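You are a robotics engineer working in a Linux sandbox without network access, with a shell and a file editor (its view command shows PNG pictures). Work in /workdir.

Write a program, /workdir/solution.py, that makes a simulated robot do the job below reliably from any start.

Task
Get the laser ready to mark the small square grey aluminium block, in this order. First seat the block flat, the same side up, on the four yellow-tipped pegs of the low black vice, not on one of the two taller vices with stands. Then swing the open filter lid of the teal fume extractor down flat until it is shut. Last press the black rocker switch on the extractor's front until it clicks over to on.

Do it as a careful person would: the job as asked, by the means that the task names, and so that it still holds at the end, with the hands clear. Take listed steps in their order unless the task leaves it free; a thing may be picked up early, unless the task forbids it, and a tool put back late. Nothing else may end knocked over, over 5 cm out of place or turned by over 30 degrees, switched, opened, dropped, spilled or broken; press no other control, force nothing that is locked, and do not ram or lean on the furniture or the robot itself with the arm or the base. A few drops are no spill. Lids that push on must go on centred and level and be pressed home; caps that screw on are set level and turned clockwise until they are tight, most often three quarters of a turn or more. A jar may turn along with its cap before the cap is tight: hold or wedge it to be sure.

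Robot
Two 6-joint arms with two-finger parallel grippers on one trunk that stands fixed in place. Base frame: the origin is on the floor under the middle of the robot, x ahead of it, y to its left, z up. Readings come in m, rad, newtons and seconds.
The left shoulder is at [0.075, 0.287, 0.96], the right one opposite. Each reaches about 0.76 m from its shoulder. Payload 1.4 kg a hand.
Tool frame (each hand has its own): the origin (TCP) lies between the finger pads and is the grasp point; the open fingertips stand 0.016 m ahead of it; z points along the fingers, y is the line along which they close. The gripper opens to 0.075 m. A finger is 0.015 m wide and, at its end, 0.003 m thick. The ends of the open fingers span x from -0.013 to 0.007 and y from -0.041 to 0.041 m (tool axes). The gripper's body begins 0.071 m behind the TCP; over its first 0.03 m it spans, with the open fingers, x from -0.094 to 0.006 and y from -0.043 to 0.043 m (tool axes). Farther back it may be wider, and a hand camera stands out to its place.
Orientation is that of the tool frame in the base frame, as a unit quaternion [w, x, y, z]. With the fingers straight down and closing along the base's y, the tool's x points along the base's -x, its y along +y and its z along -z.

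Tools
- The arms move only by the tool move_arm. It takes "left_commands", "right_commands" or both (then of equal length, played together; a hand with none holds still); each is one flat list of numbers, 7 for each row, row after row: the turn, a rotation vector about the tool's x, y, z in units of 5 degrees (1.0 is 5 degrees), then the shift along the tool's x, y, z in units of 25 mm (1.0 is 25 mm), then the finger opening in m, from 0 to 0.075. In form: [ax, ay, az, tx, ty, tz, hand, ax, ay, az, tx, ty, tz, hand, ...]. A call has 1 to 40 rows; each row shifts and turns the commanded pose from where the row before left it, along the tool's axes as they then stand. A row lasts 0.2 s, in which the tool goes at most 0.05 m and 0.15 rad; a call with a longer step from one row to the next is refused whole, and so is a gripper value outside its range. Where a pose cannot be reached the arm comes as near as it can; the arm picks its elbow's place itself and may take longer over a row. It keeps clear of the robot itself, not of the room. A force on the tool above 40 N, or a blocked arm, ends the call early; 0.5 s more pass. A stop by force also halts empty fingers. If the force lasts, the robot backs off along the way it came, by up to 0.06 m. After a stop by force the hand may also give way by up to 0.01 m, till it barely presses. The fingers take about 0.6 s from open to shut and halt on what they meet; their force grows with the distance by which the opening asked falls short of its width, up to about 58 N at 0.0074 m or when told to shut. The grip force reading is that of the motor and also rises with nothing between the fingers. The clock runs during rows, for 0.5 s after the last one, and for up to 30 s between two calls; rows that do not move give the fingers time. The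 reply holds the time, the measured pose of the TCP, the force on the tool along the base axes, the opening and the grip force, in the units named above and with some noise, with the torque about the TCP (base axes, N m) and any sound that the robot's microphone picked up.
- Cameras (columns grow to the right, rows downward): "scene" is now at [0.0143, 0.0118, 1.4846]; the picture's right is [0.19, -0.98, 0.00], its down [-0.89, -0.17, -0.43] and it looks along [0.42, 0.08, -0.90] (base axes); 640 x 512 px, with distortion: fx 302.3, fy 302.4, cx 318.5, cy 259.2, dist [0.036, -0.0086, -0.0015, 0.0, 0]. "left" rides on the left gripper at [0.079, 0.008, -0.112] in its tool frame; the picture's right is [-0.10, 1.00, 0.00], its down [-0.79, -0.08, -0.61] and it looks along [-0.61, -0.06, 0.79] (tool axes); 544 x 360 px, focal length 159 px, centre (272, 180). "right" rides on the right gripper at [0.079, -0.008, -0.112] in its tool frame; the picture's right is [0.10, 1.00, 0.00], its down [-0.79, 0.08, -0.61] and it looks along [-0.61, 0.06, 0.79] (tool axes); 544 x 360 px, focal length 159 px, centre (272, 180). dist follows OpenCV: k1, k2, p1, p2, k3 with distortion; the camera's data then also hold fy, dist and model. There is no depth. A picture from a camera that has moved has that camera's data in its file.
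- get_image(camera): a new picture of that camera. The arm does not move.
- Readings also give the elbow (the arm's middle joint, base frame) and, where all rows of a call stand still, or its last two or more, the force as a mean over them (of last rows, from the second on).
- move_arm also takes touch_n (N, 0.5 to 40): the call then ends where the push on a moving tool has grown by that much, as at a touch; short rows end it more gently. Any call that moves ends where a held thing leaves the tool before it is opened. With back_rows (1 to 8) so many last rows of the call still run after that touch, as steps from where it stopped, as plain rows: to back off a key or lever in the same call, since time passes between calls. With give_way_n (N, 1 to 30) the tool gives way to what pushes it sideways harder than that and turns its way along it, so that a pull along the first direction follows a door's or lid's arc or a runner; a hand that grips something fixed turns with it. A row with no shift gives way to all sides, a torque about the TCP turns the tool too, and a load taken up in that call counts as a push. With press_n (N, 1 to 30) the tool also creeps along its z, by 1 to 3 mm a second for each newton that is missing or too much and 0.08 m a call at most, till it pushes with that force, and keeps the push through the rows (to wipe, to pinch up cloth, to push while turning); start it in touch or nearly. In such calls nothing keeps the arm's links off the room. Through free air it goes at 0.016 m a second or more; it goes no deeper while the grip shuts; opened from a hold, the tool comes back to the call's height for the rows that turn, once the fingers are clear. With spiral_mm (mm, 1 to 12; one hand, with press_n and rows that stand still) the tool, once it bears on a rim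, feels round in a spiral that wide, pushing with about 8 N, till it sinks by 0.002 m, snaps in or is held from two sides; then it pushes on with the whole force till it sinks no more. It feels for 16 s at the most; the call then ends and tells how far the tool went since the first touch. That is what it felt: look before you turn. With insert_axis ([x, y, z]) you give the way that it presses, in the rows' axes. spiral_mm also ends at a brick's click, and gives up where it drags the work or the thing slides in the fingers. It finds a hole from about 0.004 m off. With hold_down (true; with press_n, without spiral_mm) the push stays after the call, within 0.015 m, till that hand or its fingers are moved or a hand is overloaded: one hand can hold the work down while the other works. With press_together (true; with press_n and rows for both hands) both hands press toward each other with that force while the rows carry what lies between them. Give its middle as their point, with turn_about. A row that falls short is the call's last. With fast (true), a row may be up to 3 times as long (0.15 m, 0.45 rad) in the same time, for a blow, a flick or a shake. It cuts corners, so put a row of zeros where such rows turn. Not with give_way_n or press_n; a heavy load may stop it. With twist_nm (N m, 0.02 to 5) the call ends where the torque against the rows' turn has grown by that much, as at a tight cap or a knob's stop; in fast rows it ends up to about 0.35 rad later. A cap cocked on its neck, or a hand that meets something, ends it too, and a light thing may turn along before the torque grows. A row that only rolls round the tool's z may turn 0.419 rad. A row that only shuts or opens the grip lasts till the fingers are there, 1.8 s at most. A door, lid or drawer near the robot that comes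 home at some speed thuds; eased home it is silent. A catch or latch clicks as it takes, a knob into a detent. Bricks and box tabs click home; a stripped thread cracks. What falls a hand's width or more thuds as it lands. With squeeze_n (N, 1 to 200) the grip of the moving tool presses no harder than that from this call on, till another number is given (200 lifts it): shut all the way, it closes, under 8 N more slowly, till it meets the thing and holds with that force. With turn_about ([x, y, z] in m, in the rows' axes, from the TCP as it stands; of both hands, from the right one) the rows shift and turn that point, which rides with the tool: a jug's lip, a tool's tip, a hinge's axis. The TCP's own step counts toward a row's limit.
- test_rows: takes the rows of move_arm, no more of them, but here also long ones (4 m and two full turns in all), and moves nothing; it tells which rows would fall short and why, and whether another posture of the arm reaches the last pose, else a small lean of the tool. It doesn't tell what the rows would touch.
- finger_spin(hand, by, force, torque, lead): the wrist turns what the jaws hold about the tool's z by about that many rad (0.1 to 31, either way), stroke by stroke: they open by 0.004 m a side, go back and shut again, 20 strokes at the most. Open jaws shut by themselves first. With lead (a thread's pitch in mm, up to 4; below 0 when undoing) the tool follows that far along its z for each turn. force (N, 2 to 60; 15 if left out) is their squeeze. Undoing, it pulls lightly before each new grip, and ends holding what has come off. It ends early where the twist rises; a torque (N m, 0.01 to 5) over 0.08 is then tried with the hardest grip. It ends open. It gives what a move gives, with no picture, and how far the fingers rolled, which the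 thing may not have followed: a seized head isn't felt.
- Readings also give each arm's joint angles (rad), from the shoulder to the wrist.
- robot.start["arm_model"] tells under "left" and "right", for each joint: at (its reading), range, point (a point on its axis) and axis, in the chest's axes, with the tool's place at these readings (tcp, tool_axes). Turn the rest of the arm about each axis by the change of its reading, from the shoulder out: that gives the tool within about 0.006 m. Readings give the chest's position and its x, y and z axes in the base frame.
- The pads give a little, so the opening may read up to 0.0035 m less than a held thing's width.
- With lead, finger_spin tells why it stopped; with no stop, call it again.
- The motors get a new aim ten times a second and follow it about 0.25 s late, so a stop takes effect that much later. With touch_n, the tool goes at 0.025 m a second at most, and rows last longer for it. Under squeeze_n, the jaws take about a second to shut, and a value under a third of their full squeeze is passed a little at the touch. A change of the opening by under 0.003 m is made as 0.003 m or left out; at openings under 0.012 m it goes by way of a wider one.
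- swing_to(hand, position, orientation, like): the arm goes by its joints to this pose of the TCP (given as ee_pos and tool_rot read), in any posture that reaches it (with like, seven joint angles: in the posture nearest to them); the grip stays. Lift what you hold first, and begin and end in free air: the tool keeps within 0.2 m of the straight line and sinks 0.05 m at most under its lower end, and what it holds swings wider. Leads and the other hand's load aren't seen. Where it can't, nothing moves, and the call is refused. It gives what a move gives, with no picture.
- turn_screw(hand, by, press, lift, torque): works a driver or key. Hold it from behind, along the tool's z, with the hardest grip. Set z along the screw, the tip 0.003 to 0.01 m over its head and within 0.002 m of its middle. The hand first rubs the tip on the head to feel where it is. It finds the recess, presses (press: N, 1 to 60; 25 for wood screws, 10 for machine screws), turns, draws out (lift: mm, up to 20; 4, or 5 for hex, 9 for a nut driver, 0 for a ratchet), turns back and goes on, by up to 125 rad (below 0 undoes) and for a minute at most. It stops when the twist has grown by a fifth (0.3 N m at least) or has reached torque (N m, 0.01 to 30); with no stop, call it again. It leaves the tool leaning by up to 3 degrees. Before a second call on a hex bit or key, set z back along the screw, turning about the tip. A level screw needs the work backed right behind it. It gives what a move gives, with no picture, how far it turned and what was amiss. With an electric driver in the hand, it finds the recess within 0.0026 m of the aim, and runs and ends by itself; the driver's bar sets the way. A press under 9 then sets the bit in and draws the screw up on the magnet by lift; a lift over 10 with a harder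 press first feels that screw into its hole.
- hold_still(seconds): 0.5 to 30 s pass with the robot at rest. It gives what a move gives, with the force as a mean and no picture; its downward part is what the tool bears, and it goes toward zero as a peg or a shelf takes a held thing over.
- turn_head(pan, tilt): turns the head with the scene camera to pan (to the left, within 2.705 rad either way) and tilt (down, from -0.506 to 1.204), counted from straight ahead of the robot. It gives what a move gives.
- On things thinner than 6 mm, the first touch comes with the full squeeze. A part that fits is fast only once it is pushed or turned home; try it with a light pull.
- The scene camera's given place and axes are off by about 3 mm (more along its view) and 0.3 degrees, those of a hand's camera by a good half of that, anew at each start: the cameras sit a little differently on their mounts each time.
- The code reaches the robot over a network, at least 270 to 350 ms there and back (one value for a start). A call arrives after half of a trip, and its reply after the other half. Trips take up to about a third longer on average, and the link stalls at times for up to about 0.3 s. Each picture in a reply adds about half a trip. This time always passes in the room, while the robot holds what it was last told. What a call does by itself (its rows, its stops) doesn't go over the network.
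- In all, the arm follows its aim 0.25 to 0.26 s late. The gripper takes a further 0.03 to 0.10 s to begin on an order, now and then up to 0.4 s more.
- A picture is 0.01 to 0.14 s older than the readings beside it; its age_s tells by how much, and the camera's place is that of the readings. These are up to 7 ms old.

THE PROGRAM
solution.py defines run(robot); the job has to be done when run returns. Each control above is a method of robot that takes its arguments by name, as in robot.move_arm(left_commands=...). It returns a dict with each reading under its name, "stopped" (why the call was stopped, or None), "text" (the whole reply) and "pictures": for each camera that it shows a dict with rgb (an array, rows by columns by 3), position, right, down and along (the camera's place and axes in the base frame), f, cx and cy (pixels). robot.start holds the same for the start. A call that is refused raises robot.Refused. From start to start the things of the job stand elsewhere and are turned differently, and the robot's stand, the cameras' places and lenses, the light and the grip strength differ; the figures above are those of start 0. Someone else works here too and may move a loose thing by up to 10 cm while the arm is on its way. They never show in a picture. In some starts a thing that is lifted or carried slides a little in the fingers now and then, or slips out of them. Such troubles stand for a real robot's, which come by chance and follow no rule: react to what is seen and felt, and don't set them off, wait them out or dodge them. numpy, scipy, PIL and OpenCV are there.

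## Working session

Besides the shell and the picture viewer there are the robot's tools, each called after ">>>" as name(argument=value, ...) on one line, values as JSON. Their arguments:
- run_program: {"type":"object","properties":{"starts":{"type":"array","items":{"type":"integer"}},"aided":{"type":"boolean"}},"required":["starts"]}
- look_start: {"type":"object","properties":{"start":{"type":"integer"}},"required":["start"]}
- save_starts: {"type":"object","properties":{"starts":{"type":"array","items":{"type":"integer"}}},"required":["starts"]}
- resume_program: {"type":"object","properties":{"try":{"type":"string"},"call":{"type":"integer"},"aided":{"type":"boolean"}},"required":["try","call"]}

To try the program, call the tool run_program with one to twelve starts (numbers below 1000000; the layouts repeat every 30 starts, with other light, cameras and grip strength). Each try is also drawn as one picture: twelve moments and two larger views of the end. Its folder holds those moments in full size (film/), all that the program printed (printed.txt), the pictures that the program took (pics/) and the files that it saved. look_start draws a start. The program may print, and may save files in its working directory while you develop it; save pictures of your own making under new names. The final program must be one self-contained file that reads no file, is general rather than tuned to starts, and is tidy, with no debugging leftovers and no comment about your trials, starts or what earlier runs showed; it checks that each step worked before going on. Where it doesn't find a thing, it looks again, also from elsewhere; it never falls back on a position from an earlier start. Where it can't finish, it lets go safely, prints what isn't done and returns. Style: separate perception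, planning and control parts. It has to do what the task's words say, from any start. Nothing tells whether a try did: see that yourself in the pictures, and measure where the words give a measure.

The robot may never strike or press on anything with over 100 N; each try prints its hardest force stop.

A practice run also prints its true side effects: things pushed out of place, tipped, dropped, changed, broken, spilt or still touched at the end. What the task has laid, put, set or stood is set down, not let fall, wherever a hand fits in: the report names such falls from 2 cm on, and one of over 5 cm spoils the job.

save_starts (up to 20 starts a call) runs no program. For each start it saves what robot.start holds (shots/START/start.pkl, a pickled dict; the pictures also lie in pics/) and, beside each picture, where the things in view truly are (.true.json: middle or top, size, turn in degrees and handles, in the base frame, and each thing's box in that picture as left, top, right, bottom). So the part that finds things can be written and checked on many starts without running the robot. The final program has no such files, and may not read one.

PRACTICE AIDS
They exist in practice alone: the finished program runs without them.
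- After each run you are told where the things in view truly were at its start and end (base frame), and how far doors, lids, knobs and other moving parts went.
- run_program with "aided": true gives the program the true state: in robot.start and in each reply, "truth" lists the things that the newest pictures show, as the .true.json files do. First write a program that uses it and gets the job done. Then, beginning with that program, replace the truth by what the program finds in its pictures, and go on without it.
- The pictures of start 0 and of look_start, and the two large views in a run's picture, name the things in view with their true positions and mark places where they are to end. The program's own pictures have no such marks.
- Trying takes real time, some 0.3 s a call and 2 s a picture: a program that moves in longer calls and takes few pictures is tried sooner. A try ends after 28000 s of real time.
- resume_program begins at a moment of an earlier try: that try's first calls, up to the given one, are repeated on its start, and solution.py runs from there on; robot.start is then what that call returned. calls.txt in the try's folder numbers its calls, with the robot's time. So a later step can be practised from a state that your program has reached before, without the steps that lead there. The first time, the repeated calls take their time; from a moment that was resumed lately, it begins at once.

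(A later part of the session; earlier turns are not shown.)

```bash
cd /workdir && cat src/40_control.py src/20_view.py src/12_looks.py
```

```text
# =============================================================================
# Control: the arms and the cameras
# =============================================================================

class Link:
    """The connection to the robot, with its newest readings."""

    def __init__(self, robot):
        self.robot, self.readings = robot, robot.start
        self.clicks = 0

    def call(self, tool, **arguments):
        reply = getattr(self.robot, tool)(**arguments)
        if 'left_ee_pos' in reply:
            self.readings = reply
        self.clicks += str(reply.get('heard')).count('click')
        return reply


class Arm:
    """One arm. Its methods speak of where the tool truly is, as far as that is known."""

    def __init__(self, link, hand):
        self.link, self.hand = link, hand
        self.as_read = Kinematics(hand, link.readings)
        self.model = Kinematics(hand, link.readings)
        self.camera = HandCamera(self.model, self.joints)
        self.aim = self.reading
        self.opening = float(np.clip(self.width, 0, FULL_OPENING))
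        self.lead = np.zeros(6)
        self.load = None
        self.resting = False

    @property
    def joints(self):
        return np.delete(vec(*self.link.readings[self.hand + '_joint angles']), 2)

    @property
    def reading(self):
        w, x, y, z = self.link.readings[self.hand + '_tool_rot']
        return pose(self.link.readings[self.hand + '_ee_pos'], Rotation.from_quat([x, y, z, w]).as_rotvec())

    @property
    def width(self):
        return self.link.readings[self.hand + '_opening']

    @property
    def tool(self):
        return self.model.tool(self.joints)

    @property
    def tip(self):
        return place(self.tool, FINGERTIP)

    def parts(self):
        return self.model.parts(self.joints, self.width)

    def joints_for(self, tool):
        joints = self.model.solve(tool)
        if np.any(self.model.slack(joints) < 0):
            raise Trouble('the %s arm cannot reach the pose that is needed' % self.hand)
        return joints

    def play(self, aims, **options):
        """Send the commanded pose through these poses, one a row. False if it was stopped."""
        for first in range(0, len(aims), 40):
            rows = []
            for aim in aims[first:first + 40]:
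                rows += [*(turn_between(self.aim, aim) / np.radians(5)),
                         *(origin(inverse(self.aim) @ aim) / 0.025), self.opening]
                self.aim = aim
            commands = {self.hand + '_commands': [float(value) for value in rows]}
            if self.link.call('move_arm', **commands, **options)['stopped']:
                self.aim = self.reading
                return False
        return True

    def glide(self, joints, step=0.025, **options):
        """Send the motors' aim through these joint angles, at most step metres a row."""
        aims = [self.aim]
        for aim in self.as_read.tool(vec(*joints)):
            aims += list(line_between(aims[-1], aim, step, 5 * step))
        return self.play(aims[1:], **options)

    def follow(self, route, step=0.025):
        """Go along a route through free air, with a short halt at each corner."""
        stops, dense = [self.joints, *route], []
        for start, end in zip(stops, stops[1:]):
            probes = self.model.tool(np.linspace(start, end, 9))
            travel = np.sum([gap_between(*pair) for pair in zip(probes, probes[1:])], 0)
            dense += [*np.linspace(start, end, 2 + int(max(travel[0], travel[1] / 5) / step * 1.15))[1:], end]
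        self.lead = np.zeros(6)
        went = self.glide(dense, step)
        miss, turn = gap_between(self.tool, self.model.tool(route[-1]))
        return went and miss < 0.02 and turn < 0.1

    def slide_to(self, tool):
        """Go straight to a pose."""
        self.lead = np.zeros(6)
        self.glide(self.joints_for(line_between(self.tool, tool, 0.008, 0.04)), 0.016)

    def creep_to(self, tool, step=0.004, within=0.002):
        """Go straight to a pose in short moves, learning on the way by how much the aim has to
        lead the soft joints. Gives the distance by which the pose was missed."""
        goals = self.joints_for(line_between(self.tool, tool, step, 5 * step))
        for count, goal in enumerate([*goals, goals[-1], goals[-1]], 1):
            self.glide([goal + self.lead])
            self.lead = (self.lead + 0.5 * (goal - self.joints)).clip(-0.025, 0.025)
            if count >= len(goals) and gap_between(self.tool, tool)[0] < within:
                break
        return gap_between(self.tool, tool)[0]

    def push(self, tool, ways, forces):
        """Aim so far beyond a pose that the fingertips, if held up there, push with these forces
        along these ways (columns). The next aim will make up for any drift across them."""
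        goal = self.joints_for(tool)
        self.glide([goal + self.lead + self.model.lead(goal, ways @ forces)] * 2, 0.006)
        level = shifted(tool, ways @ ways.T @ (origin(self.tool) - origin(tool)))
        self.lead = (self.lead + 0.6 * (self.joints_for(level) - self.joints)).clip(-0.05, 0.05)

    def grip(self, opening):
        self.opening = opening
        self.play([self.aim] * 3)


class Eyes:
    """Takes pictures and has them read."""

    BALL_SKIN = vec(*(way / np.linalg.norm(way) for way in grid(*[(-1, 0, 1)] * 3) if way.any()))

    def __init__(self, link, arms, scene):
        self.link, self.arms, self.scene = link, arms, scene
        self.head_place = vec(*link.readings['pictures']['scene']['position'])
        self.station_pan = None

    def view(self, camera):
        view = View(self.link.call('get_image', camera=camera)['pictures'][camera])
        for arm in self.arms:
            own = arm.hand == camera
            for name, (centres, radii) in arm.as_read.parts(arm.joints, arm.width).items():
                if not (own and name == 'camera'):
                    skin = centres[:, None] + self.BALL_SKIN * (radii[:, None, None] + (0.001 if own else 0.01))
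                    view.blank(place(inverse(view.frame), skin.reshape(-1, 3)))
        return view

    def from_head(self, pan, tilt):
        self.link.call('turn_head', pan=float(np.clip(pan, -2.7, 2.7)), tilt=float(np.clip(tilt, -0.5, 1.2)))
        view = self.view('scene')
        return Survey(self.scene, view, Placement(view.frame, doubt(0.003, 0.004, 0.3, 0.3)))

    def from_hand(self, arm):
        view = self.view(arm.hand)
        arm.camera.move_to(arm.joints, inverse(arm.reading) @ view.frame)
        carried = [box.placed(arm.tool @ arm.load) for box in BLOCK.solids if arm.load is not None]
        return Survey(self.scene, view, arm.camera, carried)

# =============================================================================
# Perception: pictures, and how well a thing's outline fits them
# =============================================================================

EDGE_NOISE = 1.2  # pixels; generous, since the errors along an edge go together


def contrast(edges, steps):
    """How clearly each step in colour, inside less outside, marks its edge point."""
    tinted = np.einsum('knc,nc->kn', steps, edges.tints)
    if not edges.sheens.any():
        return tinted
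    return np.maximum(tinted, edges.sheens * np.abs(steps.mean(-1)))


class View:
    """One picture, with the robot's own parts blanked out."""

    def __init__(self, picture):
        self.rgb = np.asarray(picture['rgb'], np.float32)
        self.rgb = self.rgb / (np.percentile(self.rgb[::4, ::4].mean(-1), 90) + 10)
        axes = np.column_stack([picture['right'], picture['down'], picture['along']])
        self.frame = pose(picture['position'], Rotation.from_matrix(axes).as_rotvec())
        self.focal = (picture['f'], picture.get('fy', picture['f']))
        self.centre = (picture['cx'] - 0.5, picture['cy'] - 0.5)
        self.distortion = tuple(picture.get('dist', (0, 0, 0, 0, 0)))
        self.clear = np.zeros(self.rgb.shape[:2], np.uint8)
        self.clear[3:-3, 3:-3] = 1
        self._blurred = {}

    def pixels(self, points):
        """Where points, given in the camera's axes, show; far outside if they don't."""
        depth = np.maximum(points[..., 2], 1e-3)
        x, y = points[..., 0] / depth, points[..., 1] / depth
        if any(self.distortion):
            k1, k2, p1, p2, k3 = self.distortion
            square = np.minimum(x * x + y * y, 3)
            gain = 1 + square * (k1 + square * (k2 + square * k3)) + 2 * (p1 * y + p2 * x)
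            x, y = x * gain + p2 * square, y * gain + p1 * square
        return np.stack([x * self.focal[0] + self.centre[0], y * self.focal[1] + self.centre[1]], -1)

    def blank(self, points):
        """Leave out the hull of these points, given in the camera's axes."""
        ahead = points[points[:, 2] > 0.01]
        if len(ahead) > 2:
            corners = np.clip(self.pixels(ahead), -5000, 5000).astype(np.int32)
            cv2.fillConvexPoly(self.clear, cv2.convexHull(corners), 0)

    def shows(self, pixels):
        return cv2.remap(self.clear, np.float32(pixels), None, cv2.INTER_NEAREST) > 0

    def colours(self, pixels, blur):
        if blur not in self._blurred:
            self._blurred[blur] = cv2.GaussianBlur(self.rgb, (0, 0), blur)
        return cv2.remap(self._blurred[blur], np.float32(pixels), None, cv2.INTER_LINEAR,
                         borderMode=cv2.BORDER_REPLICATE)

    def trace(self, edges, frames):
        """For a stack of a thing's poses in the camera's axes: where its edge points show,
        which way is outward there, and how much picture each of them stands for."""
        frames = np.float32(frames)
        points = place(frames, edges.points)
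        pixels = self.pixels(points)
        run = self.pixels(place(frames, edges.points + edges.runs)) - pixels
        length = np.hypot(run[..., 0], run[..., 1]) + 1e-9
        eyes = origin(inverse(frames))
        first, second = (eyes @ normals.T > np.sum(normals * edges.points, -1)
                         for normals in edges.normals.swapaxes(0, 1))
        outward = np.stack([-run[..., 1], run[..., 0]], -1) / np.where(first, length, -length)[..., None]
        seen = np.where(edges.sheens > 0, first | second, first != second)
        seen &= (points[..., 2] > 0.02) & self.shows(pixels)
        return pixels, outward, seen * np.minimum(length / 4, 1)

    def agreement(self, edges, frames, width, wanted=1):
        """Between -1 and 1 for each pose: does the picture step where the outline runs?"""
        results = []
        for chunk in np.array_split(frames, 1 + len(frames) * len(edges.points) // 200000):
            pixels, outward, weight = self.trace(edges, chunk)
            step = (self.colours(pixels - width * outward, width * 0.6)
                    - self.colours(pixels + width * outward, width * 0.6))
            results.append(np.sum(weight * np.tanh(contrast(edges, step)), 1) / (weight.sum(1) + wanted))
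        return np.concatenate(results)

    def find_steps(self, edges, frame, reach):
        """Per edge point: the nearest clear step across the outline, within reach pixels."""
        pixels, outward, weight = (values[0] for values in self.trace(edges, frame[None]))
        offsets = spread(reach + 2, 0.5)
        profile = self.colours(pixels + offsets[:, None, None] * outward, 0.7)
        steps, offsets = contrast(edges, profile[:-6] - profile[6:]).T, offsets[3:-3]
        peaks = (steps[:, 1:-1] >= steps[:, :-2]) & (steps[:, 1:-1] > steps[:, 2:])
        merit = peaks * np.tanh(steps[:, 1:-1] / 2) * (1 - 0.5 * (offsets[1:-1] / reach) ** 2)
        best = merit.argmax(1) + 1
        before, top, after = (steps[np.arange(len(best)), best + k] for k in (-1, 0, 1))
        offset = offsets[best] + 0.25 * (after - before) / np.maximum(2 * top - before - after, 1e-6)
        found = pixels + np.clip(offset, -reach, reach)[:, None] * outward
        strength = (merit.max(1) > 0) * np.clip(np.tanh(top) * 1.5 - 0.3, 0, 1)
        return found, outward, weight * self.shows(found[None])[0], strength

    def metal_likeness(self, points, frames):
        """Between 0 and 1 for each pose: do these points show one even, cool grey?"""
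        results = []
        for chunk in np.array_split(frames, 1 + len(frames) // 20000):
            pixels = self.pixels(place(chunk, points))
            colours, seen = self.colours(pixels, 0.7), self.shows(pixels)
            light = colours.mean(-1) + 0.01
            redness = colours @ vec(1, -0.5, -0.5) / light
            count = np.maximum(seen.sum(1), 1)
            uneven = light / (np.sum(light * seen, 1, keepdims=True) / count[:, None] + 0.01) - 1
            misfit = (((np.abs(redness + 0.17) - 0.17).clip(0) / 0.1) ** 2
                      + ((np.abs(light - 0.73) - 0.33).clip(0) / 0.12) ** 2 + (uneven / 0.25) ** 2)
            results.append(np.sum(seen * np.exp(-misfit), 1) / count)
        return np.concatenate(results)

# ---- Outlines. Each solid stands out from its surroundings by a tint: weights of red,
# green and blue, scaled so that a clear step across its outline gives about 1. Bare metal
# also shows by any step in brightness, weighted by its sheen, even between its own faces.
Edges = namedtuple('Edges', 'points runs normals tints sheens')
LIGHT = vec(1, 1, 1) * 2.5
RED = vec(1, -0.5, -0.5) * 14
YELLOW = vec(0.5, 0.5, -1) * 6
BLUE = vec(-0.5, -0.5, 1) * 8
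TEAL = vec(-1, 1.2, 0) * 7


def joined(*parts):
    return Edges(*(np.concatenate(columns) for columns in zip(*parts)))


def chosen(edges, keep):
    return Edges(*(column[keep] for column in edges))


def thinned(edges, stride):
    return chosen(edges._replace(runs=edges.runs * stride), slice(None, None, stride))


def straight_edge(start, end, normals, tint, spacing):
    """Points along the edge between two faces, whose outward normals are given."""
    start, end, normals = vec(*start), vec(*end), vec(*normals)
    count = max(1, round(np.linalg.norm(end - start) / spacing))
    points = start + (np.arange(count)[:, None] + 0.5) / count * (end - start)
    run = (end - start) / count * np.sign((end - start) @ np.cross(*normals))
    return Edges(*(np.float32(column) for column in (
        points, [run] * count, [normals] * count, [tint] * count, [0] * count)))


def sheet_edge(start, end, outward, tint, spacing):
    """Points along the edge of a flat face, which counts from every side."""
    face = np.cross(np.subtract(end, start), outward)
    face = face / np.linalg.norm(face)
    return straight_edge(start, end, (face, 1e-3 * vec(*outward) - face), tint, spacing)


def prism_edges(corners, zs, tint, spacing):
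    """Edges of an upright prism whose corners are listed anticlockwise."""
    corners = vec(*corners)
    following = np.roll(corners, -1, 0)
    sides = np.cross(np.c_[following - corners, np.zeros(len(corners))], (0, 0, 1))
    sides /= np.linalg.norm(sides, axis=1, keepdims=True)
    parts = []
    for start, end, side, previous in zip(corners, following, sides, np.roll(sides, 1, 0)):
        parts.append(straight_edge((*start, zs[0]), (*start, zs[1]), (side, previous), tint, spacing))
        parts += [straight_edge((*start, z), (*end, z), (side, (0, 0, up)), tint, spacing)
                  for z, up in zip(zs, (-1, 1))]
    return joined(*parts)


def box_edges(xs, ys, zs, tint, spacing, where=lambda x, y, z: x == x):
    corners = [(xs[0], ys[0]), (xs[1], ys[0]), (xs[1], ys[1]), (xs[0], ys[1])]
    edges = prism_edges(corners, zs, tint, spacing)
    return chosen(edges, where(*edges.points.T))


def peg_edges(x, y):
    corners = [(x + PEG_RADIUS * np.cos(angle), y + PEG_RADIUS * np.sin(angle))
               for angle in np.radians(np.arange(0, 360, 30))]
    return prism_edges(corners, (-0.0129, -0.0007), YELLOW, 0.0035)


def moved_edges(frame, edges):
    axes = np.float32(frame[:3, :3].T)
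    return edges._replace(points=np.float32(place(frame, edges.points)), runs=edges.runs @ axes,
                          normals=edges.normals @ axes)


STATION_EDGES = joined(
    box_edges((-0.154, 0.154), (-0.1055, 0.1055), (PLATE_TOP, TILE_TOP), LIGHT, 0.008,
              lambda x, y, z: y > -0.105),
    sheet_edge((-0.154, -0.1055, TILE_TOP), (0.154, -0.1055, TILE_TOP), (0, -1, 0), LIGHT, 0.008),
    box_edges((-0.156, 0.3), (-0.204, 0.151), (0.014, 0.024), -RED, 0.008,
              lambda x, y, z: (x < 0.05) & (y > -0.2)),
    sheet_edge((-0.15, -0.2035, 0.0245), (0.1, -0.2035, 0.0245), (0, -1, 0), LIGHT - RED / 2, 0.008),
    sheet_edge((-0.17, -0.7, 0), (-0.17, 0.7, 0), (-1, 0, 0), RED, 0.015),
    box_edges((-0.002, 0.002), (-0.6705, -0.45), (0.0125, 0.42), -RED, 0.012,
              lambda x, y, z: (y < -0.46) & (z < 0.41)),
    box_edges((0.0125, 0.436), (-0.4506, -0.4496), (0.029, 0.412), BLUE, 0.015),
    box_edges((-0.07, 0.06), (-0.0734, 0.0285), (0.3725, 0.481), LIGHT, 0.01,
              lambda x, y, z: x < 0.03),
    box_edges((-0.035, 0.11), (0.2626, 0.44), (0, 0.12), -RED, 0.01,
              lambda x, y, z: (x < -0.03) & (z < 0.1) & ((y > 0.27) | (z < 0.001))),
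    moved_edges(TRAY_FRAME, sheet_edge((-0.004, 0.2, -0.002), (-0.004, 0.53, -0.002), (-1, 0, 0),
                                       -LIGHT, 0.012)))
BLOCK_EDGES = box_edges(*np.outer(BLOCK_HALF, (-1, 1)), -RED, 0.003)
BLOCK_EDGES.sheens[:] = 6
BLOCK_SIDES = vec((1, 0, 0), (0, 1, 0), (-1, 0, 0), (0, -1, 0)) @ BLOCK_EDGES.points.T > 0.0199
BLOCK_TOP = grid(spread(0.013, 0.013), spread(0.013, 0.013), BLOCK_HALF[2:])
VICE_EDGES = joined(
    *(peg_edges(x, y) for x, y in product((-PEG_OFFSET, PEG_OFFSET), repeat=2)),
    box_edges((-0.0225, 0.0225), (-0.0377, 0.0362), (-0.053, -0.03), -LIGHT, 0.004,
              lambda x, y, z: z < -0.035))
EXTRACTOR_EDGES = joined(
    box_edges((0.0005, 0.192), (-0.0813, 0.0786), (0.006, 0.0841), TEAL, 0.005,
              lambda x, y, z: (y > -0.012) | (z < 0.058) | (x > 0.12)),
    box_edges((-0.0018, 0), (-0.0124, 0.03), (0.0357, 0.0805), -TEAL, 0.003))
LID_EDGES = joined(
    box_edges((-0.001, 0.107), (-0.081, -0.0125), (0.0615, 0.0845), TEAL, 0.004,
              lambda x, y, z: (y < -0.013) & (z > 0.062) & ((x < 0) | (z > 0.084))),
    sheet_edge((-0.001, -0.081, 0.0615), (-0.001, -0.0125, 0.0615), (0, 0, -1), TEAL, 0.004),
    sheet_edge((-0.001, -0.0125, 0.0615), (-0.001, -0.0125, 0.0845), (0, 1, 0), TEAL, 0.004),
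    box_edges((-0.001, 0.107), (-0.081, -0.0125), (0.081, 0.0845), TEAL, 0.004,
              lambda x, y, z: (y > -0.013) & (x > 0)))
```

```bash
cd /workdir && cat src/00_head.py src/30_plan.py src/90_run.py; cat devhook.py; cat runs/018_start14/dev.txt | cut -c1-220 | head -120
```

```text
"""Make the laser marker ready: seat the block, shut the filter lid, switch the extractor on.

The file has five parts: geometry, the shapes of robot and things, perception,
planning and control. The three steps of the job and run() stand at the end.
Lengths are in metres; a pose is a 4 x 4 matrix in the robot's base frame.
"""
from collections import namedtuple
from copy import copy
from itertools import chain, islice, product

import cv2
import numpy as np
from scipy.linalg import block_diag
from scipy.spatial.transform import Rotation


class Trouble(Exception):
    """A step can't be finished; the message says why."""


# =============================================================================
# Geometry
# =============================================================================

def vec(*values):
    return np.array(values, float)


def pose(position=(0, 0, 0), turn=(0, 0, 0)):
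    """Pose from a position and a rotation vector; stacks of them give a stack."""
    position, turn = np.broadcast_arrays(np.asarray(position, float), np.asarray(turn, float))
    result = np.zeros(position.shape[:-1] + (4, 4))
    matrices = Rotation.from_rotvec(turn.reshape(-1, 3).copy()).as_matrix()
    result[..., :3, :3] = matrices.reshape(turn.shape + (3,))
    result[..., :3, 3] = position
    result[..., 3, 3] = 1
    return result


def upright(x, y, z, yaw):
    """Pose of a thing that stands level."""
    x, y, z, yaw = np.broadcast_arrays(x, y, z, yaw)
    return pose(np.stack([x, y, z], -1), np.stack([0 * yaw, 0 * yaw, yaw], -1))


def turned(axis, degrees):
    return pose(turn=np.radians(degrees) * np.eye(3)['xyz'.index(axis)])


def shifted(frame, offset):
    """The same pose, moved along the base axes."""
    return pose(offset) @ frame


def inverse(frame):
    return np.linalg.inv(frame)


def place(frame, points):
    """Points given in a frame (or in each of a stack of frames), in its parent's axes."""
    points = np.asarray(points)
    if points.ndim == 1:
        return frame[..., :3, :3] @ points + frame[..., :3, 3]
    return points @ np.swapaxes(frame[..., :3, :3], -1, -2) + frame[..., None, :3, 3]


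def origin(frame):
    return frame[..., :3, 3]


def yaw_of(frame):
    return np.arctan2(frame[1, 0], frame[0, 0])


def wrapped(angle, period=2 * np.pi):
    return (angle + period / 2) % period - period / 2


def turn_between(first, second):
    """Rotation vector, in the first pose's axes, that takes it to the second."""
    return Rotation.from_matrix(first[:3, :3].T @ second[:3, :3]).as_rotvec()


def gap_between(first, second):
    """Distance and angle between two poses."""
    return (np.linalg.norm(origin(second) - origin(first)),
            np.linalg.norm(turn_between(first, second)))


def line_between(first, second, step, turn_step):
    """Evenly spaced poses after the first, up to and including the second."""
    distance, angle = gap_between(first, second)
    count = int(max(1, np.ceil(distance / step), np.ceil(angle / turn_step)))
    share = np.arange(1, count + 1)[:, None] / count
    poses = first @ pose(turn=share * turn_between(first, second))
    poses[:, :3, 3] = origin(first) + share * (origin(second) - origin(first))
    return poses


def grid(*axes):
    """All combinations of the given values, one to a row."""
    return np.stack(np.meshgrid(*axes, indexing='ij'), -1).reshape(-1, len(axes))


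def spread(reach, step):
    count = int(round(reach / step))
    return np.arange(-count, count + 1) * step


DRAWS = np.vstack([np.zeros(9), np.random.default_rng(0).normal(size=(799, 9))])


def climb(score, candidates, scatter, stages, keep=16, tries=40):
    """Follow the best candidates uphill in ever smaller steps; score takes a stack of them
    and the stage. Gives the summits and their scores, best first."""
    seeds = candidates[np.argsort(-score(candidates, stages[0]))[:keep]]
    for level, stage in enumerate(stages):
        around = seeds[:, None] + DRAWS[:tries, :len(scatter)] @ scatter.T * 0.65 ** level
        merits = score(around.reshape(-1, len(scatter)), stage).reshape(len(seeds), -1)
        seeds, merits = around[np.arange(len(seeds)), merits.argmax(1)], merits.max(1)
    order = np.argsort(-merits)
    return seeds[order], merits[order]


# =============================================================================
# Planning: poses and paths that keep clear of the room
# =============================================================================

GRIP_POINT = vec(0, 0, 0.008)
GRIP_RISE = 0.0045
RELEASE_OPENING = 0.056
APPROACH = 0.045
SEAT_SLOPE = 0.5
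PART_MARGINS = dict(zip(PART_NAMES, (0.008, 0.008, 0.006, 0.005, 0.004, 0.003, 0, 0)))
DICE = np.random.default_rng(1)


def pointing(yaw, pitch, roll=0):
    """Tool axes with the fingers leaning ahead from straight down by pitch; all in rad."""
    pitch = np.asarray(pitch, float)
    lean = pose(turn=np.stack([0 * pitch, np.pi - pitch, 0 * pitch], -1))
    return upright(0, 0, 0, yaw) @ lean @ upright(0, 0, 0, roll)


def aimed(axes, point, tool_point):
    """The tool pose with these axes that brings a point of the tool to a point of the room."""
    return pose(point) @ axes @ pose(-np.asarray(tool_point))


class Space:
    """The room as one arm meets it."""

    def __init__(self, kinematics, boxes, heading, other_arm, opening, load):
        self.kinematics, self.heading, self.opening, self.load = kinematics, heading, opening, load
        self.boxes = boxes + TRUNK
        self.other_centres, self.other_radii = map(np.concatenate, zip(*other_arm.values()))

    def opened(self, opening):
        """The same for an empty hand with this opening."""
        space = copy(self)
        space.opening, space.load = opening, None
        return space

    def beside(self, box):
        """The same with one more thing in it."""
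        space = copy(self)
        space.boxes = self.boxes + [box]
        return space

    def gaps(self, joints):
        """How much room each ball of the arm has; the balls make the last axis."""
        parts = self.kinematics.parts(joints, self.opening)
        centres = np.concatenate([centres for centres, _ in parts.values()], -2)
        radii = np.concatenate([radii + PART_MARGINS[name] for name, (_, radii) in parts.items()])
        if self.load is not None:
            corners = place(self.load, grid(*np.outer(BLOCK_HALF - 0.003, (-1, 0, 1))))
            centres = np.concatenate([centres, place(self.kinematics.tool(np.nan_to_num(joints)), corners)], -2)
            radii = np.r_[radii, np.full(len(corners), 0.003)]
        nearest = distances(self.boxes, centres).min(-1)
        for centre, radius in zip(self.other_centres[:26], self.other_radii):
            nearest = np.minimum(nearest, np.linalg.norm(centres - centre, axis=-1) - radius - 0.03)
        shoulder = origin(self.kinematics.mount)
        own_base = np.linalg.norm(centres - shoulder, axis=-1) - 0.06
        own_base[..., :4] = 1
        return np.minimum(nearest, own_base) - radii

    def room(self, joints):
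        """The least gap; negative also where the joints can't go."""
        return np.where(self.kinematics.slack(joints) > 0.02, self.gaps(joints).min(-1), -1)

    def cramp(self, tools):
        """A cost for each pose that grows as the arm nears things or its joints' stops."""
        joints = self.kinematics.solve(tools)
        slack = self.kinematics.slack(joints)
        costs = np.full(slack.shape, np.inf)
        able = slack > 0.05
        if able.any():
            space = self.opened(self.opening[able]) if np.ndim(self.opening) else self
            gaps = space.gaps(joints[able])
            costs[able] = np.exp(-gaps.clip(-0.1) / 0.004).sum(-1) + 3 * np.exp(-slack[able] / 0.08)
        return costs

    def route(self, start, goal, margin):
        """Joint angles to pass through, ending with the goal; None if no way is found."""
        ends = vec(start, goal)
        room_at_ends = self.room(ends) - 0.002

        def length(*stops):
            return np.linalg.norm(np.diff(stops, axis=0) * (1, 1, 1, 0.6, 0.6, 0.3), axis=1).sum()

        def free(first, second):
            steps = np.linspace(first, second, 2 + int(length(first, second) / 0.03))
            away = np.abs(steps[:, None] - ends).max(-1)
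            return np.all(self.room(steps) >= np.minimum(margin, (room_at_ends + 0.06 * away).min(1)))

        if free(start, goal):
            return [goal]
        for scatter in (0.1, 0.2, 0.4, 0.8):
            vias = DICE.normal(start + DICE.random((400, 1)) * (goal - start), scatter)
            vias = sorted(vias[self.room(vias) >= margin], key=lambda via: length(start, via, goal))[:50]
            pairs = product([via for via in vias if free(start, via)],
                            [via for via in vias if free(via, goal)])
            for first, second in sorted(pairs, key=lambda pair: length(start, *pair, goal))[:40]:
                if free(first, second):
                    return [first, goal] if first is second else [first, second, goal]
        return None


def resting_poses(space, joints, eye, sights):
    """Roomy poses, best first, in which the arm doesn't hide the sights from the eye."""
    swing, reach, height, pitch = grid(np.radians(spread(130, 10)), (0.14, 0.18, 0.23, 0.28),
                                       (1.0, 1.06, 1.12), np.radians([0, 25])).T
    shoulder = origin(space.kinematics.mount)
    points = np.c_[shoulder[0] + reach * np.cos(swing), shoulder[1] + reach * np.sin(swing), height]
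    tools = pose(points) @ pointing(swing, pitch)
    angles = space.kinematics.solve(tools)
    roomy = (space.room(angles) > 0.04) & (space.kinematics.slack(angles) > 0.15)
    tools, angles = tools[roomy], angles[roomy]
    centres, radii = (np.concatenate(column, axis) for column, axis in zip(
        zip(*space.kinematics.parts(angles, FULL_OPENING).values()), (-2, 0)))
    rays = (sights - eye) / np.linalg.norm(sights - eye, axis=1, keepdims=True)
    off_ray = np.linalg.norm(np.cross((centres - eye)[:, :, None], rays), axis=-1)
    hidden = (off_ray < radii[:, None] + 0.015).any(1).mean(1)
    return tools[np.argsort(8 * hidden + np.linalg.norm(angles - joints, axis=1) / 3)]


def viewpoints(space, point, distance):
    """Roomy poses from which the hand's camera sees a point past the fingertips; each
    differs from those before it."""
    turn, pitch, further = grid(np.radians(spread(75, 15)), np.radians([15, 25, 35, 45, 55]),
                                (0, 0.03, 0.06)).T
    sight = vec(0.057, 0, 0) + np.outer(distance + further, (-0.19, 0, 1))
    tools = aimed(pointing(space.heading + turn, pitch), point, sight)
    room = space.room(space.kinematics.solve(tools))
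    costs = turn ** 2 + 2 * (pitch - 0.6) ** 2 + 5 * further + 40 * (0.04 - room).clip(0)
    costs[room < 0.015] = np.inf
    while np.isfinite(costs.min()):
        best = costs.argmin()
        yield tools[best]
        costs[(np.abs(turn - turn[best]) < 0.4) & (np.abs(pitch - pitch[best]) < 0.25)] = np.inf


def grip_pose(yaw, pitch, setback=0, aside=0):
    """The tool in the block's frame, by so much short of its middle and to the left of it."""
    return (upright(0, 0, 0, yaw) @ upright(-setback, aside, GRIP_RISE, 0) @ pointing(0, pitch)
            @ pose(-GRIP_POINT))


def backed_off(tools, distance, slope):
    """Tool poses drawn up and back from where they point; slope counts from the vertical."""
    slope = np.asarray(slope)[..., None]
    back = np.cross((0, 0, 1), tools[..., :3, 1])
    return shifted(tools, distance * (back * np.sin(slope) + vec(0, 0, 1) * np.cos(slope)))


def cramp_on_way(space, tools, slope):
    """The cost of some tool poses together with that of the way in."""
    return sum(space.cramp(backed_off(tools, distance, slope)) for distance in (0, 0.02, APPROACH))


# tool: its pose in the block's frame. slope: of the way in and out.
Grip = namedtuple('Grip', 'cost tool opening slope')


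def best_grip(space, block, seat):
    """How to take the block so that there is room both where it lies and at its seat."""
    pitches = np.radians(np.arange(10, 71, 5))
    sides = np.arange(4)[:, None] * np.pi / 2
    at_seat = cramp_on_way(space.opened(RELEASE_OPENING), seat @ grip_pose(sides, pitches), SEAT_SLOPE)
    at_seat = at_seat.min(0).clip(0, 1000)
    low, high = vec((-np.pi, pitches[0], 0, -0.008, 0.05, 0.2),
                    (np.pi, pitches[-1], 0.015, 0.008, 0.066, 1.25))

    def merit(rows, _):
        yaw, pitch, setback, aside, opening, slope = rows.clip(low, high).T
        tools = grip_pose(yaw, pitch, setback, aside)
        pads = PAD_POINTS + vec(1, -1)[:, None, None, None] * np.outer(opening, (0, 0.5, 0))[:, None]
        play = distances(BLOCK.solids, place(tools, pads)).min((-2, -1))
        askew = wrapped(yaw, np.pi / 2)
        sideways = wrapped(yaw + yaw_of(block) - space.heading)
        return -(cramp_on_way(space.opened(opening), block @ tools, slope) + np.interp(pitch, pitches, at_seat)
                 + 6 * np.exp(-play / 0.003).sum(0) + 25 * askew ** 2 + 2 * (setback / 0.015) ** 2
                 + (aside / 0.01) ** 2 + 2 * (pitch - 0.5) ** 2 + sideways ** 2 + (slope - 0.4) ** 2)

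    candidates = grid(wrapped(np.add.outer(sides, (-0.2, 0, 0.2)).ravel()), pitches, (0, 0.013),
                      (-0.005, 0, 0.005), (0.056,), (0.4, 1.0))
    summits, merits = climb(merit, candidates, np.diag([0.06, 0.05, 0.003, 0.002, 0.003, 0.15]), range(6), 10)
    yaw, pitch, setback, aside, opening, slope = summits[0].clip(low, high)
    return Grip(-merits[0], grip_pose(yaw, pitch, setback, aside), opening, slope)


def aligned(frame, like):
    """A square thing's frame, turned by quarter turns to lie nearest to another."""
    return frame @ turned('z', 90 * round((yaw_of(like) - yaw_of(frame)) / (np.pi / 2)))


def squared_up(load):
    """The block's pose in the tool's axes once the closing fingers have centred it."""
    across = max(np.vstack([load[:3, :2].T, -load[:3, :2].T]), key=lambda axis: axis[1])
    return pose(origin(load) * (1, 0, 1), np.cross(across, (0, 1, 0))) @ pose(-origin(load)) @ load


Push = namedtuple('Push', 'cost axes')


def best_push(legs, direction, weight):
    """Tool axes with which shut fingers have room at each leg, a pair of a space and a point for
    their tips, and on the way in. weight is how much it counts that they push stiffly."""
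    def merit(rows, _):
        axes = pointing(*rows.T)
        tools = [(space, aimed(axes, point, FINGERTIP)) for space, point in legs]
        tools += [(tools[0][0], tools[0][1] @ pose((0, 0, -back))) for back in (0.02, APPROACH)]
        askew = 1 - axes[:, :3, :3] @ STIFFEST @ direction
        return -(sum(space.cramp(tool) for space, tool in tools) + weight * askew)

    candidates = grid(legs[0][0].heading + np.radians(spread(45, 15)), np.radians(np.arange(0, 91, 15)),
                      np.radians(spread(120, 20)))
    summits, merits = climb(merit, candidates, np.diag([0.1, 0.1, 0.15]), range(5), 8, 30)
< truncated lines 339-403 >
...y)
    def crept(s,r,tool,*a,**k):
        L['quiet']=False; print(' %3d %s crept %d calls to %s miss %s %s F %s'%(L['n'],s.hand[0],L['n']-L['n0'],mm(tool[:3,3]),mm(s.tool[:3,3]-tool[:3,3]),dg(G['turn_between'](tool,s.tool)),s.link.readings[s.hand+'_ft_force']))
    wrap(G['Arm'],'creep_to',crept,lambda s,*a,**k:L.update(quiet=True,n0=L['n']))
    def pushed(s,r,tool,way,force):
        L['quiet']=False; E=L['crew'].scene.frame(G['EXTRACTOR']); t=''
        if L.get('showtruth'):
            x=s.link.call('get_image',camera=s.hand); t=[(t['name'][10:16],t['now']) for t in x.get('truth') or [] if t['name'] in('extractor filter lid','extractor switch')]
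        print(' %3d %s push %s tipE %s aim off %s F %s %s'%(L['n'],s.hand[0],np.round(force,1),mm(G['place'](np.linalg.inv(E),s.tip)),mm(s.aim[:3,3]-s.reading[:3,3]),s.link.readings.get(s.hand+'_ft_force'),t))
    wrap(G['Arm'],'push',pushed,lambda s,*a,**k:L.update(quiet=True))
    wrap(G['Crew'],'__init__',lambda s,*a:L.update(crew=s))
    wrap(G['Survey'],'lid_angle',lambda s,r:print('       lid seen',r if r is None else dg(r),[t['now'] for t in [L['truth'].get('extractor filter lid')] if t]))
    bp=G['best_push']
    def best_push(*a,**k):
        r=bp(*a,**k); z=r.axes[:3,2]; yaw=np.arctan2(z[1],z[0]); pitch=np.arccos(-z[2])
        print('     push cost %.1f yaw %.0f pitch %.0f roll %.0f'%(r.cost,*np.degrees([yaw-a[0][0][0].heading,pitch,G['turn_between'](G['pointing'](yaw,pitch),r.axes)[2]]))); return r
    G['best_push']=best_push
    mo=G['match_outlines']
    def match(view,camera,targets,guesses,reaches):
        M=mo(view,camera,targets,guesses,reaches); L['match']=M
        C=np.linalg.inv(camera.posed(M.errors[0]))
        view.dbg=getattr(view,'dbg',{})
        for (p,e),er,su in zip(targets,M.errors[1:],M.supports): view.dbg[id(p)]=(e,C@p.posed(er),su)
        return M
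    G['match_outlines']=match
    def sinit(self,r,scene,view,camera,*a):
        M=L.get('match'); view.id=str(L['n']); view.cam='scene' if any(view.distortion) else 'hand'; L['surveys'].append(view)
        if scene.knows(G['STATION']):
            sh=self.eye[:3,3]-camera.frame[:3,3]
            if hasattr(camera,'kinematics'): sh=(self.eye@np.linalg.inv(camera.mount))[:3,3]-(camera.frame@np.linalg.inv(camera.mount))[:3,3]
            print(' %3d PIC %s oriented %s sup %s len %s corr %s %s'%(L['n'],view.cam,self.oriented,np.round(M.supports,2),np.round(M.lengths),mm(sh),dg(G['turn_between'](camera.frame,self.eye))))
    wrap(G['Survey'],'__init__',sinit)
    names={'aluminium block':'aluminium block','low vice':'flat peg vice pegs','fume extractor':'extractor switch','laser station':'white backing tile'}
    def fit(self,r,kind,placement,*a):
        q,M=r; F=placement.posed(M.errors[-1]); L.setdefault('fits',[]).append((q,M.supports[-1],M.lengths[-1],F,placement))
    wrap(G['Survey'],'_fit',fit)
    def confirm(self,r,kind,placements,*a,**k):
        fits=sorted(L.pop('fits'),key=lambda f:-f[0]); q,su,ln,F,_=fits[0]; t=L['truth'].get(names.get(kind.name)); e=''
        for f in fits[1:]: self.view.dbg.pop(id(f[4]),None)
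        if t:
            d=F[:2,3]-np.array(t.get('pivot',t.get('centre',t.get('top'))))[:2]
            if kind.name=='laser station': L['off']=d
            e='| off %s'%mm(d-L.get('off',0)*(kind.name!='laser station'))+(' yaw %.1f'%((np.degrees(G['yaw_of'](F))-t['yaw']+45)%90-45) if 'yaw' in t else '')
        print('       %s %s q %.2f sup %.2f len %.0f at %s yaw %.1f tilt %.1f %s %s'%('ok ' if r else 'NO ',kind.name,q,su,ln,mm(F[:3,3]),np.degrees(G['yaw_of'](F)),np.degrees(np.arccos(min(1,F[2,2]))),e,'next %s'%np.round([f[0] for f in fits[1:3]],2) if fits[1:] else ''))
    wrap(G['Survey'],'confirm',confirm)
    for cls in [c for c in G.values() if isinstance(c,type) and c.__name__ in('Job','Crew','BlockStep','LidStep','SwitchStep')]:
        for name,f in list(vars(cls).items()):
            if callable(f) and not name.startswith('_') and name not in('other','space','seat','head_surveys','vantages','desk_surveys','close_looks','sightings','plan_grip','travel','look','rest'):
                wrap(cls,name,lambda s,r,*a,_n=name,**k:print('<-',_n,r if isinstance(r,(bool,float,np.floating,np.bool_,str)) else '') if r is not None else None,lambda s,*a,_n=name,**k:print('->',_n,'cpu %.1f'%time.process_time()))
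    def wrapf(name):
        f=G.get(name)
        if f is None: return
        def w(*a,**k):
            print('->',name,'cpu %.1f'%time.process_time()); r=f(*a,**k)
            if r is not None: print('<-',name,r if isinstance(r,(bool,float,np.floating,np.bool_,str)) else getattr(r,'hand',''))
            return r
        G[name]=w
    for n in 'seat_block find_block close_in lower_block pick_up put_down is_seated shut_lid switch_on swing_lid press_lid press_rocker let_go set_aside check_block'.split(): wrapf(n)
    G['STEPS']=tuple((n,G.get(f.__name__,f)) for n,f in G['STEPS'])
    bg=G['best_grip']
    def best_grip(*a,**k):
        r=bg(*a,**k); print('     grip cost %.1f pitch %.0f op %.0f slope %.0f'%(r.cost,np.degrees(np.arccos(-r.tool[2,2])),r.opening*1000,np.degrees(r.slope))); return r
    G['best_grip']=best_grip
    qo=G['quality_of']
    def quality_of(*a,**k):
        L['q']=qo(*a,**k); return L['q']
    G['quality_of']=quality_of
    def held(self,r,load):
        M=L['match']; e=M.errors[-1]; t=L['truth'].get('aluminium block'); x=''
        if r is not load:
            B=self.eye@np.linalg.inv(self.camera.mount)@r; x='at %s tilt %.1f'%(mm(B[:3,3]),np.degrees(np.arccos(min(1,B[2,2]))))
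            if t: x+=' | off %s'%mm(B[:3,3]-np.array(t['centre'])-np.r_[L.get('off',[0,0]),0])
        print('       held q %.2f sup %.2f len %.0f slid %s %s sd %s %s'%(L['q'],M.supports[-1],M.lengths[-1],mm(e[:3]),dg(e[3:]),mm(np.sqrt(M.covariances[-1].diagonal()))[[0,2,4]],x))
    wrap(G['Survey'],'held_block',held)
    wrap(G['Space'],'route',lambda s,r,a,b,m:print('     route',None if r is None else len(r),'room',mm(s.room(np.array([a,b])))))
    G['DEV']=L
    run=G['run']
    def logged(robot):
        L['log'].append(robot.start); note_truth(robot.start)
        out=sys.stdout; sys.stdout=open('dev.txt','w')
        try: run(robot)
        except Exception: traceback.print_exc(file=sys.stdout)
        finally:
            print('END cpu %.1f'%time.process_time()); sys.stdout.close(); sys.stdout=out
            print(''.join(open('dev.txt').readlines()[-1:])[-200:]); [print(l.strip()) for l in open('dev.txt') if l.startswith(('Stopped','Not done','The block'))]
            pickle.dump(L['log'],open('log.pkl','wb'))
            pickle.dump([(v.id,v.cam,v.clear,[(tuple(e),F,s) for e,F,s in getattr(v,'dbg',{}).values()]) for v in L['surveys']],open('fits.pkl','wb'))
    return logged
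-> find_station cpu 0.4
       ok  laser station q 0.85 sup 0.85 len 319 at [ 497.7 -203.3  750. ] yaw -44.7 tilt 0.0  next [0.52 0.5 ]
     route 1 room [66.7 66.5]
   3 l rows 6 tool [ 334.5  348.1 1057.3] lag [-1.1 -0.4 -2.5] [-0.1  0.8  0.4] F [-1.5, -1.7, -1.7] w 74.9/0N
     route 1 room [17.  40.6]
   4 r rows 7 tool [ 274.8 -378.5 1055.8] lag [-1.2  0.3 -4.4] [-0.1  1.3 -0.5] F [-0.3, 1.3, -2.9] w 74.9/0N
-> find_station cpu 1.7
       ok  laser station q 0.88 sup 0.88 len 285 at [ 495.2 -202.6  750. ] yaw -44.8 tilt 0.0  next [0.88 0.53]
-> scan cpu 2.8
   8 PIC scene oriented True sup [0.88] len [285.] corr [ 0.2  0.  -0.9] [ 0.2  0.  -0. ]
       ok  fume extractor q 0.66 sup 0.89 len 15 at [ 298.3 -457.2  750. ] yaw -48.9 tilt 0.0 | off [ 3.3 -3.2] next [0.34 0.23]
       ok  low vice q 0.89 sup 0.89 len 26 at [ 491.9 -103.9  838. ] yaw -48.7 tilt 0.0 | off [ 0.9 -0.9] yaw -3.7 next [0.69 0.69]
-> seat_block cpu 3.6
-> find_block cpu 3.6
-> scan cpu 3.6
  10 PIC scene oriented True sup [0.9 0.9] len [274.  15.] corr [ 0.3 -0.1 -0.9] [ 0.2  0.  -0. ]
       ok  aluminium block q 0.60 sup 0.67 len 17 at [650.1 -48.5 760. ] yaw -22.7 tilt 0.0 | off [-2.9  1.5] yaw 8.3 next [0.4  0.35]
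     grip cost 15.2 pitch 54 op 57 slope 72
     grip cost 16.7 pitch 54 op 57 slope 71
     route 1 room [66.5 40.4]
  11 l rows 24 tool [579.8  22.1 866.9] lag [-1.3  2.5  1.7] [-0.2  0.2 -0.5] F [-0.5, 1.3, 0.6] w 74.9/0N
  12 PIC hand oriented True sup [0.78 0.79] len [162.  17.] corr [ 0.3  6.3 -9.1] [ 2.5  1.3 -1.3]
       ok  aluminium block q 0.74 sup 0.80 len 39 at [653.1 -49.6 760. ] yaw -29.1 tilt 0.0 | off [0.1 0.4] yaw 1.9 
<- find_block left
-> pick_up cpu 5.7
     grip cost 17.0 pitch 54 op 58 slope 72
     route 2 room [39.1 11.1]
  13 l rows 7 tool [596.4 -13.1 787.1] lag [-2.1  2.4  3.5] [0.3 0.1 0.1] F [-5.0, 3.1, 2.2] w 58.0/0N
-> close_in cpu 6.4
  14 PIC hand oriented True sup [0.55 0.  ] len [90.  0.] corr [ 0.8 -0.2 -0.3] [-0.1  0.1  0.2]
       ok  aluminium block q 0.72 sup 0.83 len 41 at [652.9 -49.5 760.1] yaw -30.7 tilt 0.0 | off [-0.1  0.5] yaw 0.3 
  23 l crept 9 calls to [616.4 -27.3 776.2] miss [ 2.  -0.3  3. ] [-0.4 -0.6 -0. ] F [-11.4, 6.5, 3.8]
  24 PIC hand oriented False sup [0.33 0.  ] len [96.  0.] corr [0. 0. 0.] [0. 0. 0.]
       NO  aluminium block q 0.48 sup 0.76 len 47 at [653.1 -48.6 760.1] yaw -31.5 tilt 0.0 | off [0.1 1.4] yaw -0.5 
<- close_in False
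  25 l rows 4 tool [595.7 -16.1 774.2] lag [-2.1 -0.4 -9.5] [0.5 0.8 0.1] F [4.0, -1.8, -2.5] w 58.0/0N
<- pick_up False
-> find_block cpu 6.7
     grip cost 16.8 pitch 54 op 56 slope 71
     grip cost 1860.3 pitch 48 op 56 slope 11
     route 2 room [10.3 37.7]
  26 l rows 8 tool [582.3  17.8 858.3] lag [-1.6 -1.6 -7.3] [ 0.3  1.  -0.4] F [5.1, -2.2, -0.7] w 58.0/0N
  27 PIC hand oriented True sup [0.62 0.84] len [151.  19.] corr [-3.3 -1.2 -0.9] [ 0.2 -0.2 -0.3]
       ok  aluminium block q 0.66 sup 0.76 len 41 at [652.9 -49.1 760.1] yaw -30.6 tilt 0.0 | off [-0.1  0.9] yaw 0.4 
<- find_block left
-> pick_up cpu 8.3
     grip cost 16.8 pitch 54 op 57 slope 71
     route 2 room [35.2 12.4]
  28 l rows 8 tool [599.4 -11.8 786.4] lag [1.  2.7 2.8] [ 0.1  0.1 -0.1] F [-9.7, 3.7, 2.4] w 58.0/0N
-> close_in cpu 9.2
  29 PIC hand oriented True sup [0.51 0.  ] len [85.  0.] corr [0.7 1.6 0.5] [-0.1  0.4  0.1]
       ok  aluminium block q 0.68 sup 0.81 len 42 at [652.3 -49.3 760. ] yaw -31.2 tilt 0.0 | off [-0.7  0.7] yaw -0.2 
  36 l crept 7 calls to [615.8 -27.4 776.3] miss [-0.4 -0.6  0.1] [ 0.   0.4 -0.1] F [-6.9, 3.5, 1.9]
  37 PIC hand oriented False sup [0.29 0.  ] len [94.  0.] corr [0. 0. 0.] [0. 0. 0.]
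       ok  aluminium block q 0.55 sup 0.80 len 46 at [651.7 -49.5 760. ] yaw -31.6 tilt 0.0 | off [-1.3  0.5] yaw -0.6 
  43 l crept 6 calls to [632.  -40.  769.2] miss [ 0.1 -0.2  0.4] [ 0.3 -0.1  0.1] F [-10.1, 4.9, 3.5]
  44 PIC hand oriented False sup [0.44 0.  ] len [82.  0.] corr [0. 0. 0.] [0. 0. 0.]
       NO  aluminium block q 0.33 sup 0.81 len 34 at [652.2 -49.7 760.1] yaw -31.6 tilt 0.0 | off [-0.8  0.3] yaw -0.6 
<- close_in False
  45 l rows 6 tool [595.1 -14.8 775.6] lag [-3.7 -1.  -8.7] [0.7 1.2 0.4] F [6.0, -4.5, -2.5] w 58.0/0N
<- pick_up False
-> find_block cpu 9.7
     grip cost 15.7 pitch 54 op 57 slope 72
     grip cost 1705.9 pitch 49 op 61 slope 11
     route 2 room [11.7 38.5]
  46 l rows 8 tool [581.9  18.5 856.7] lag [-0.6 -1.1 -8. ] [-0.3  0.7  0.4] F [1.4, -0.8, -1.5] w 58.0/0N
  47 PIC hand oriented True sup [0.63 0.8 ] len [150.  19.] corr [-1.8 -2.2 -0.5] [ 0.  -0.3 -0.2]
       ok  aluminium block q 0.65 sup 0.74 len 41 at [652.9 -49.1 760.1] yaw -31.3 tilt 0.0 | off [-0.1  0.9] yaw -0.3 
<- find_block left
-> pick_up cpu 11.4
     grip cost 16.7 pitch 54 op 56 slope 72
     route 2 room [35.2 12.4]
  48 l rows 7 tool [597.9 -13.7 787.1] lag [-0.8  1.2  3.4] [ 0.2 -0.1  0.1] F [-2.3, 2.2, 1.9] w 58.0/0N
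-> close_in cpu 12.2
  49 PIC hand oriented True sup [0.5 0. ] len [83.  0.] corr [1.2 2.  0.1] [0.  0.2 0.2]
       ok  aluminium block q 0.65 sup 0.77 len 41 at [652.3 -49.7 760.1] yaw -31.7 tilt 0.0 | off [-0.7  0.3] yaw -0.7 
  56 l crept 7 calls to [615.8 -27.8 776.2] miss [-0.2  0.1  0.8] [0.1 0.  0. ] F [-6.6, 3.8, 2.0]
  57 PIC hand oriented False sup [0.33 0.  ] len [93.  0.] corr [0. 0. 0.] [0. 0. 0.]
       ok  aluminium block q 0.56 sup 0.72 len 40 at [652.2 -49.4 760.1] yaw -31.7 tilt 0.0 | off [-0.8  0.6] yaw -0.7 
  63 l crept 6 calls to [632.4 -40.  769.3] miss [-1.1  0.7 -1.2] [-0. -0. -0.] F [-7.5, 5.4, 2.0]
  64 PIC hand oriented False sup [0.33 0.  ] len [76.  0.] corr [0. 0. 0.] [0. 0. 0.]
       NO  aluminium block q 0.36 sup 0.82 len 34 at [652.3 -50.2 760.1] yaw -31.5 tilt 0.0 | off [-0.7 -0.2] yaw -0.5 
<- close_in False
  65 l rows 6 tool [595.3 -15.6 772.2] lag [ -2.6  -0.9 -10.8] [ 0.4  1.1 -0. ] F [4.8, -3.6, -2.1] w 58.0/0N
<- pick_up False
-> find_block cpu 12.7
     grip cost 16.0 pitch 54 op 56 slope 72
     grip cost 1724.3 pitch 48 op 54 slope 11
     route 2 room [ 8.2 38.2]
  66 l rows 8 tool [579.9  20.  854.7] lag [ -3.1   0.2 -10.4] [ 0.2  1.5 -0.6] F [6.8, -3.1, 0.6] w 58.0/0N
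  67 PIC hand oriented True sup [0.68 0.78] len [155.  18.] corr [-1.5 -1.6 -0.1] [ 0.1 -0.2 -0.3]
       ok  aluminium block q 0.68 sup 0.76 len 40 at [652.9 -49.1 760.1] yaw -31.4 tilt 0.0 | off [-0.1  0.9] yaw -0.4 
<- find_block left
-> pick_up cpu 14.1
     grip cost 16.6 pitch 54 op 56 slope 72
     route 2 room [35.3 12.3]
  68 l rows 9 tool [599.1 -12.4 785.5] lag [-0.2  1.6  1.4] [ 0.2  0.4 -0.3] F [-4.3, 3.6, 2.3] w 58.0/0N
-> close_in cpu 14.8
  69 PIC hand oriented True sup [0.5 0. ] len [83.  0.] corr [ 0.8  1.6 -0.1] [-0.1  0.3  0.2]
       ok  aluminium block q 0.64 sup 0.77 len 41 at [652.5 -49.3 760.1] yaw -32.0 tilt 0.0 | off [-0.5  0.7] yaw -1.0 
  78 l crept 9 calls to [616.1 -27.1 776.3] miss [-0.  -2.   0.3] [ 0.1 -0.   0.2] F [6.8, -2.6, -0.6]
  79 PIC hand oriented False sup [0.27 0.  ] len [91.  0.] corr [0. 0. 0.] [0. 0. 0.]
       ok  aluminium block q 0.59 sup 0.87 len 45 at [651.8 -49.7 760.1] yaw -32.1 tilt 0.1 | off [-1.2  0.3] yaw -1.1 
  85 l crept 6 calls to [632.1 -40.1 769.3] miss [-1.5  0.1 -1.2] [-0.1  0.   0.2] F [-7.7, 4.7, 1.9]
  86 PIC hand oriented False sup [0.33 0.  ] len [74.  0.] corr [0. 0. 0.] [0. 0. 0.]
       NO  aluminium block q 0.29 sup 0.81 len 33 at [652.4 -50.  760.1] yaw -32.0 tilt 0.0 | off [-0.6  0. ] yaw -1.0 
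<- close_in False
  87 l rows 6 tool [595.1 -15.  773.8] lag [ -3.6  -0.9 -10. ] [0.3 1.3 0.2] F [5.3, -3.9, -2.4] w 58.0/0N
<- pick_up False
-> find_block cpu 15.2
     grip cost 15.7 pitch 54 op 56 slope 72
     grip cost 1770.1 pitch 48 op 55 slope 11
     route 2 room [ 9.9 38.3]
  88 l rows 8 tool [580.   15.5 857.1] lag [-2.6 -3.3 -8.1] [ 0.5  1.2 -0.5] F [4.5, -2.3, -1.1] w 58.0/0N
  89 PIC hand oriented True sup [0.65 0.87] len [152.  19.] corr [-2.1 -1.7 -0.2] [ 0.1 -0.3 -0.4]
       ok  aluminium block q 0.67 sup 0.75 len 41 at [652.7 -49.  760.2] yaw -31.7 tilt 0.1 | off [-0.3  1. ] yaw -0.7 
<- find_block left
-> pick_up cpu 16.9
     grip cost 16.3 pitch 54 op 60 slope 72
     route 2 room [35.8 13.7]
```

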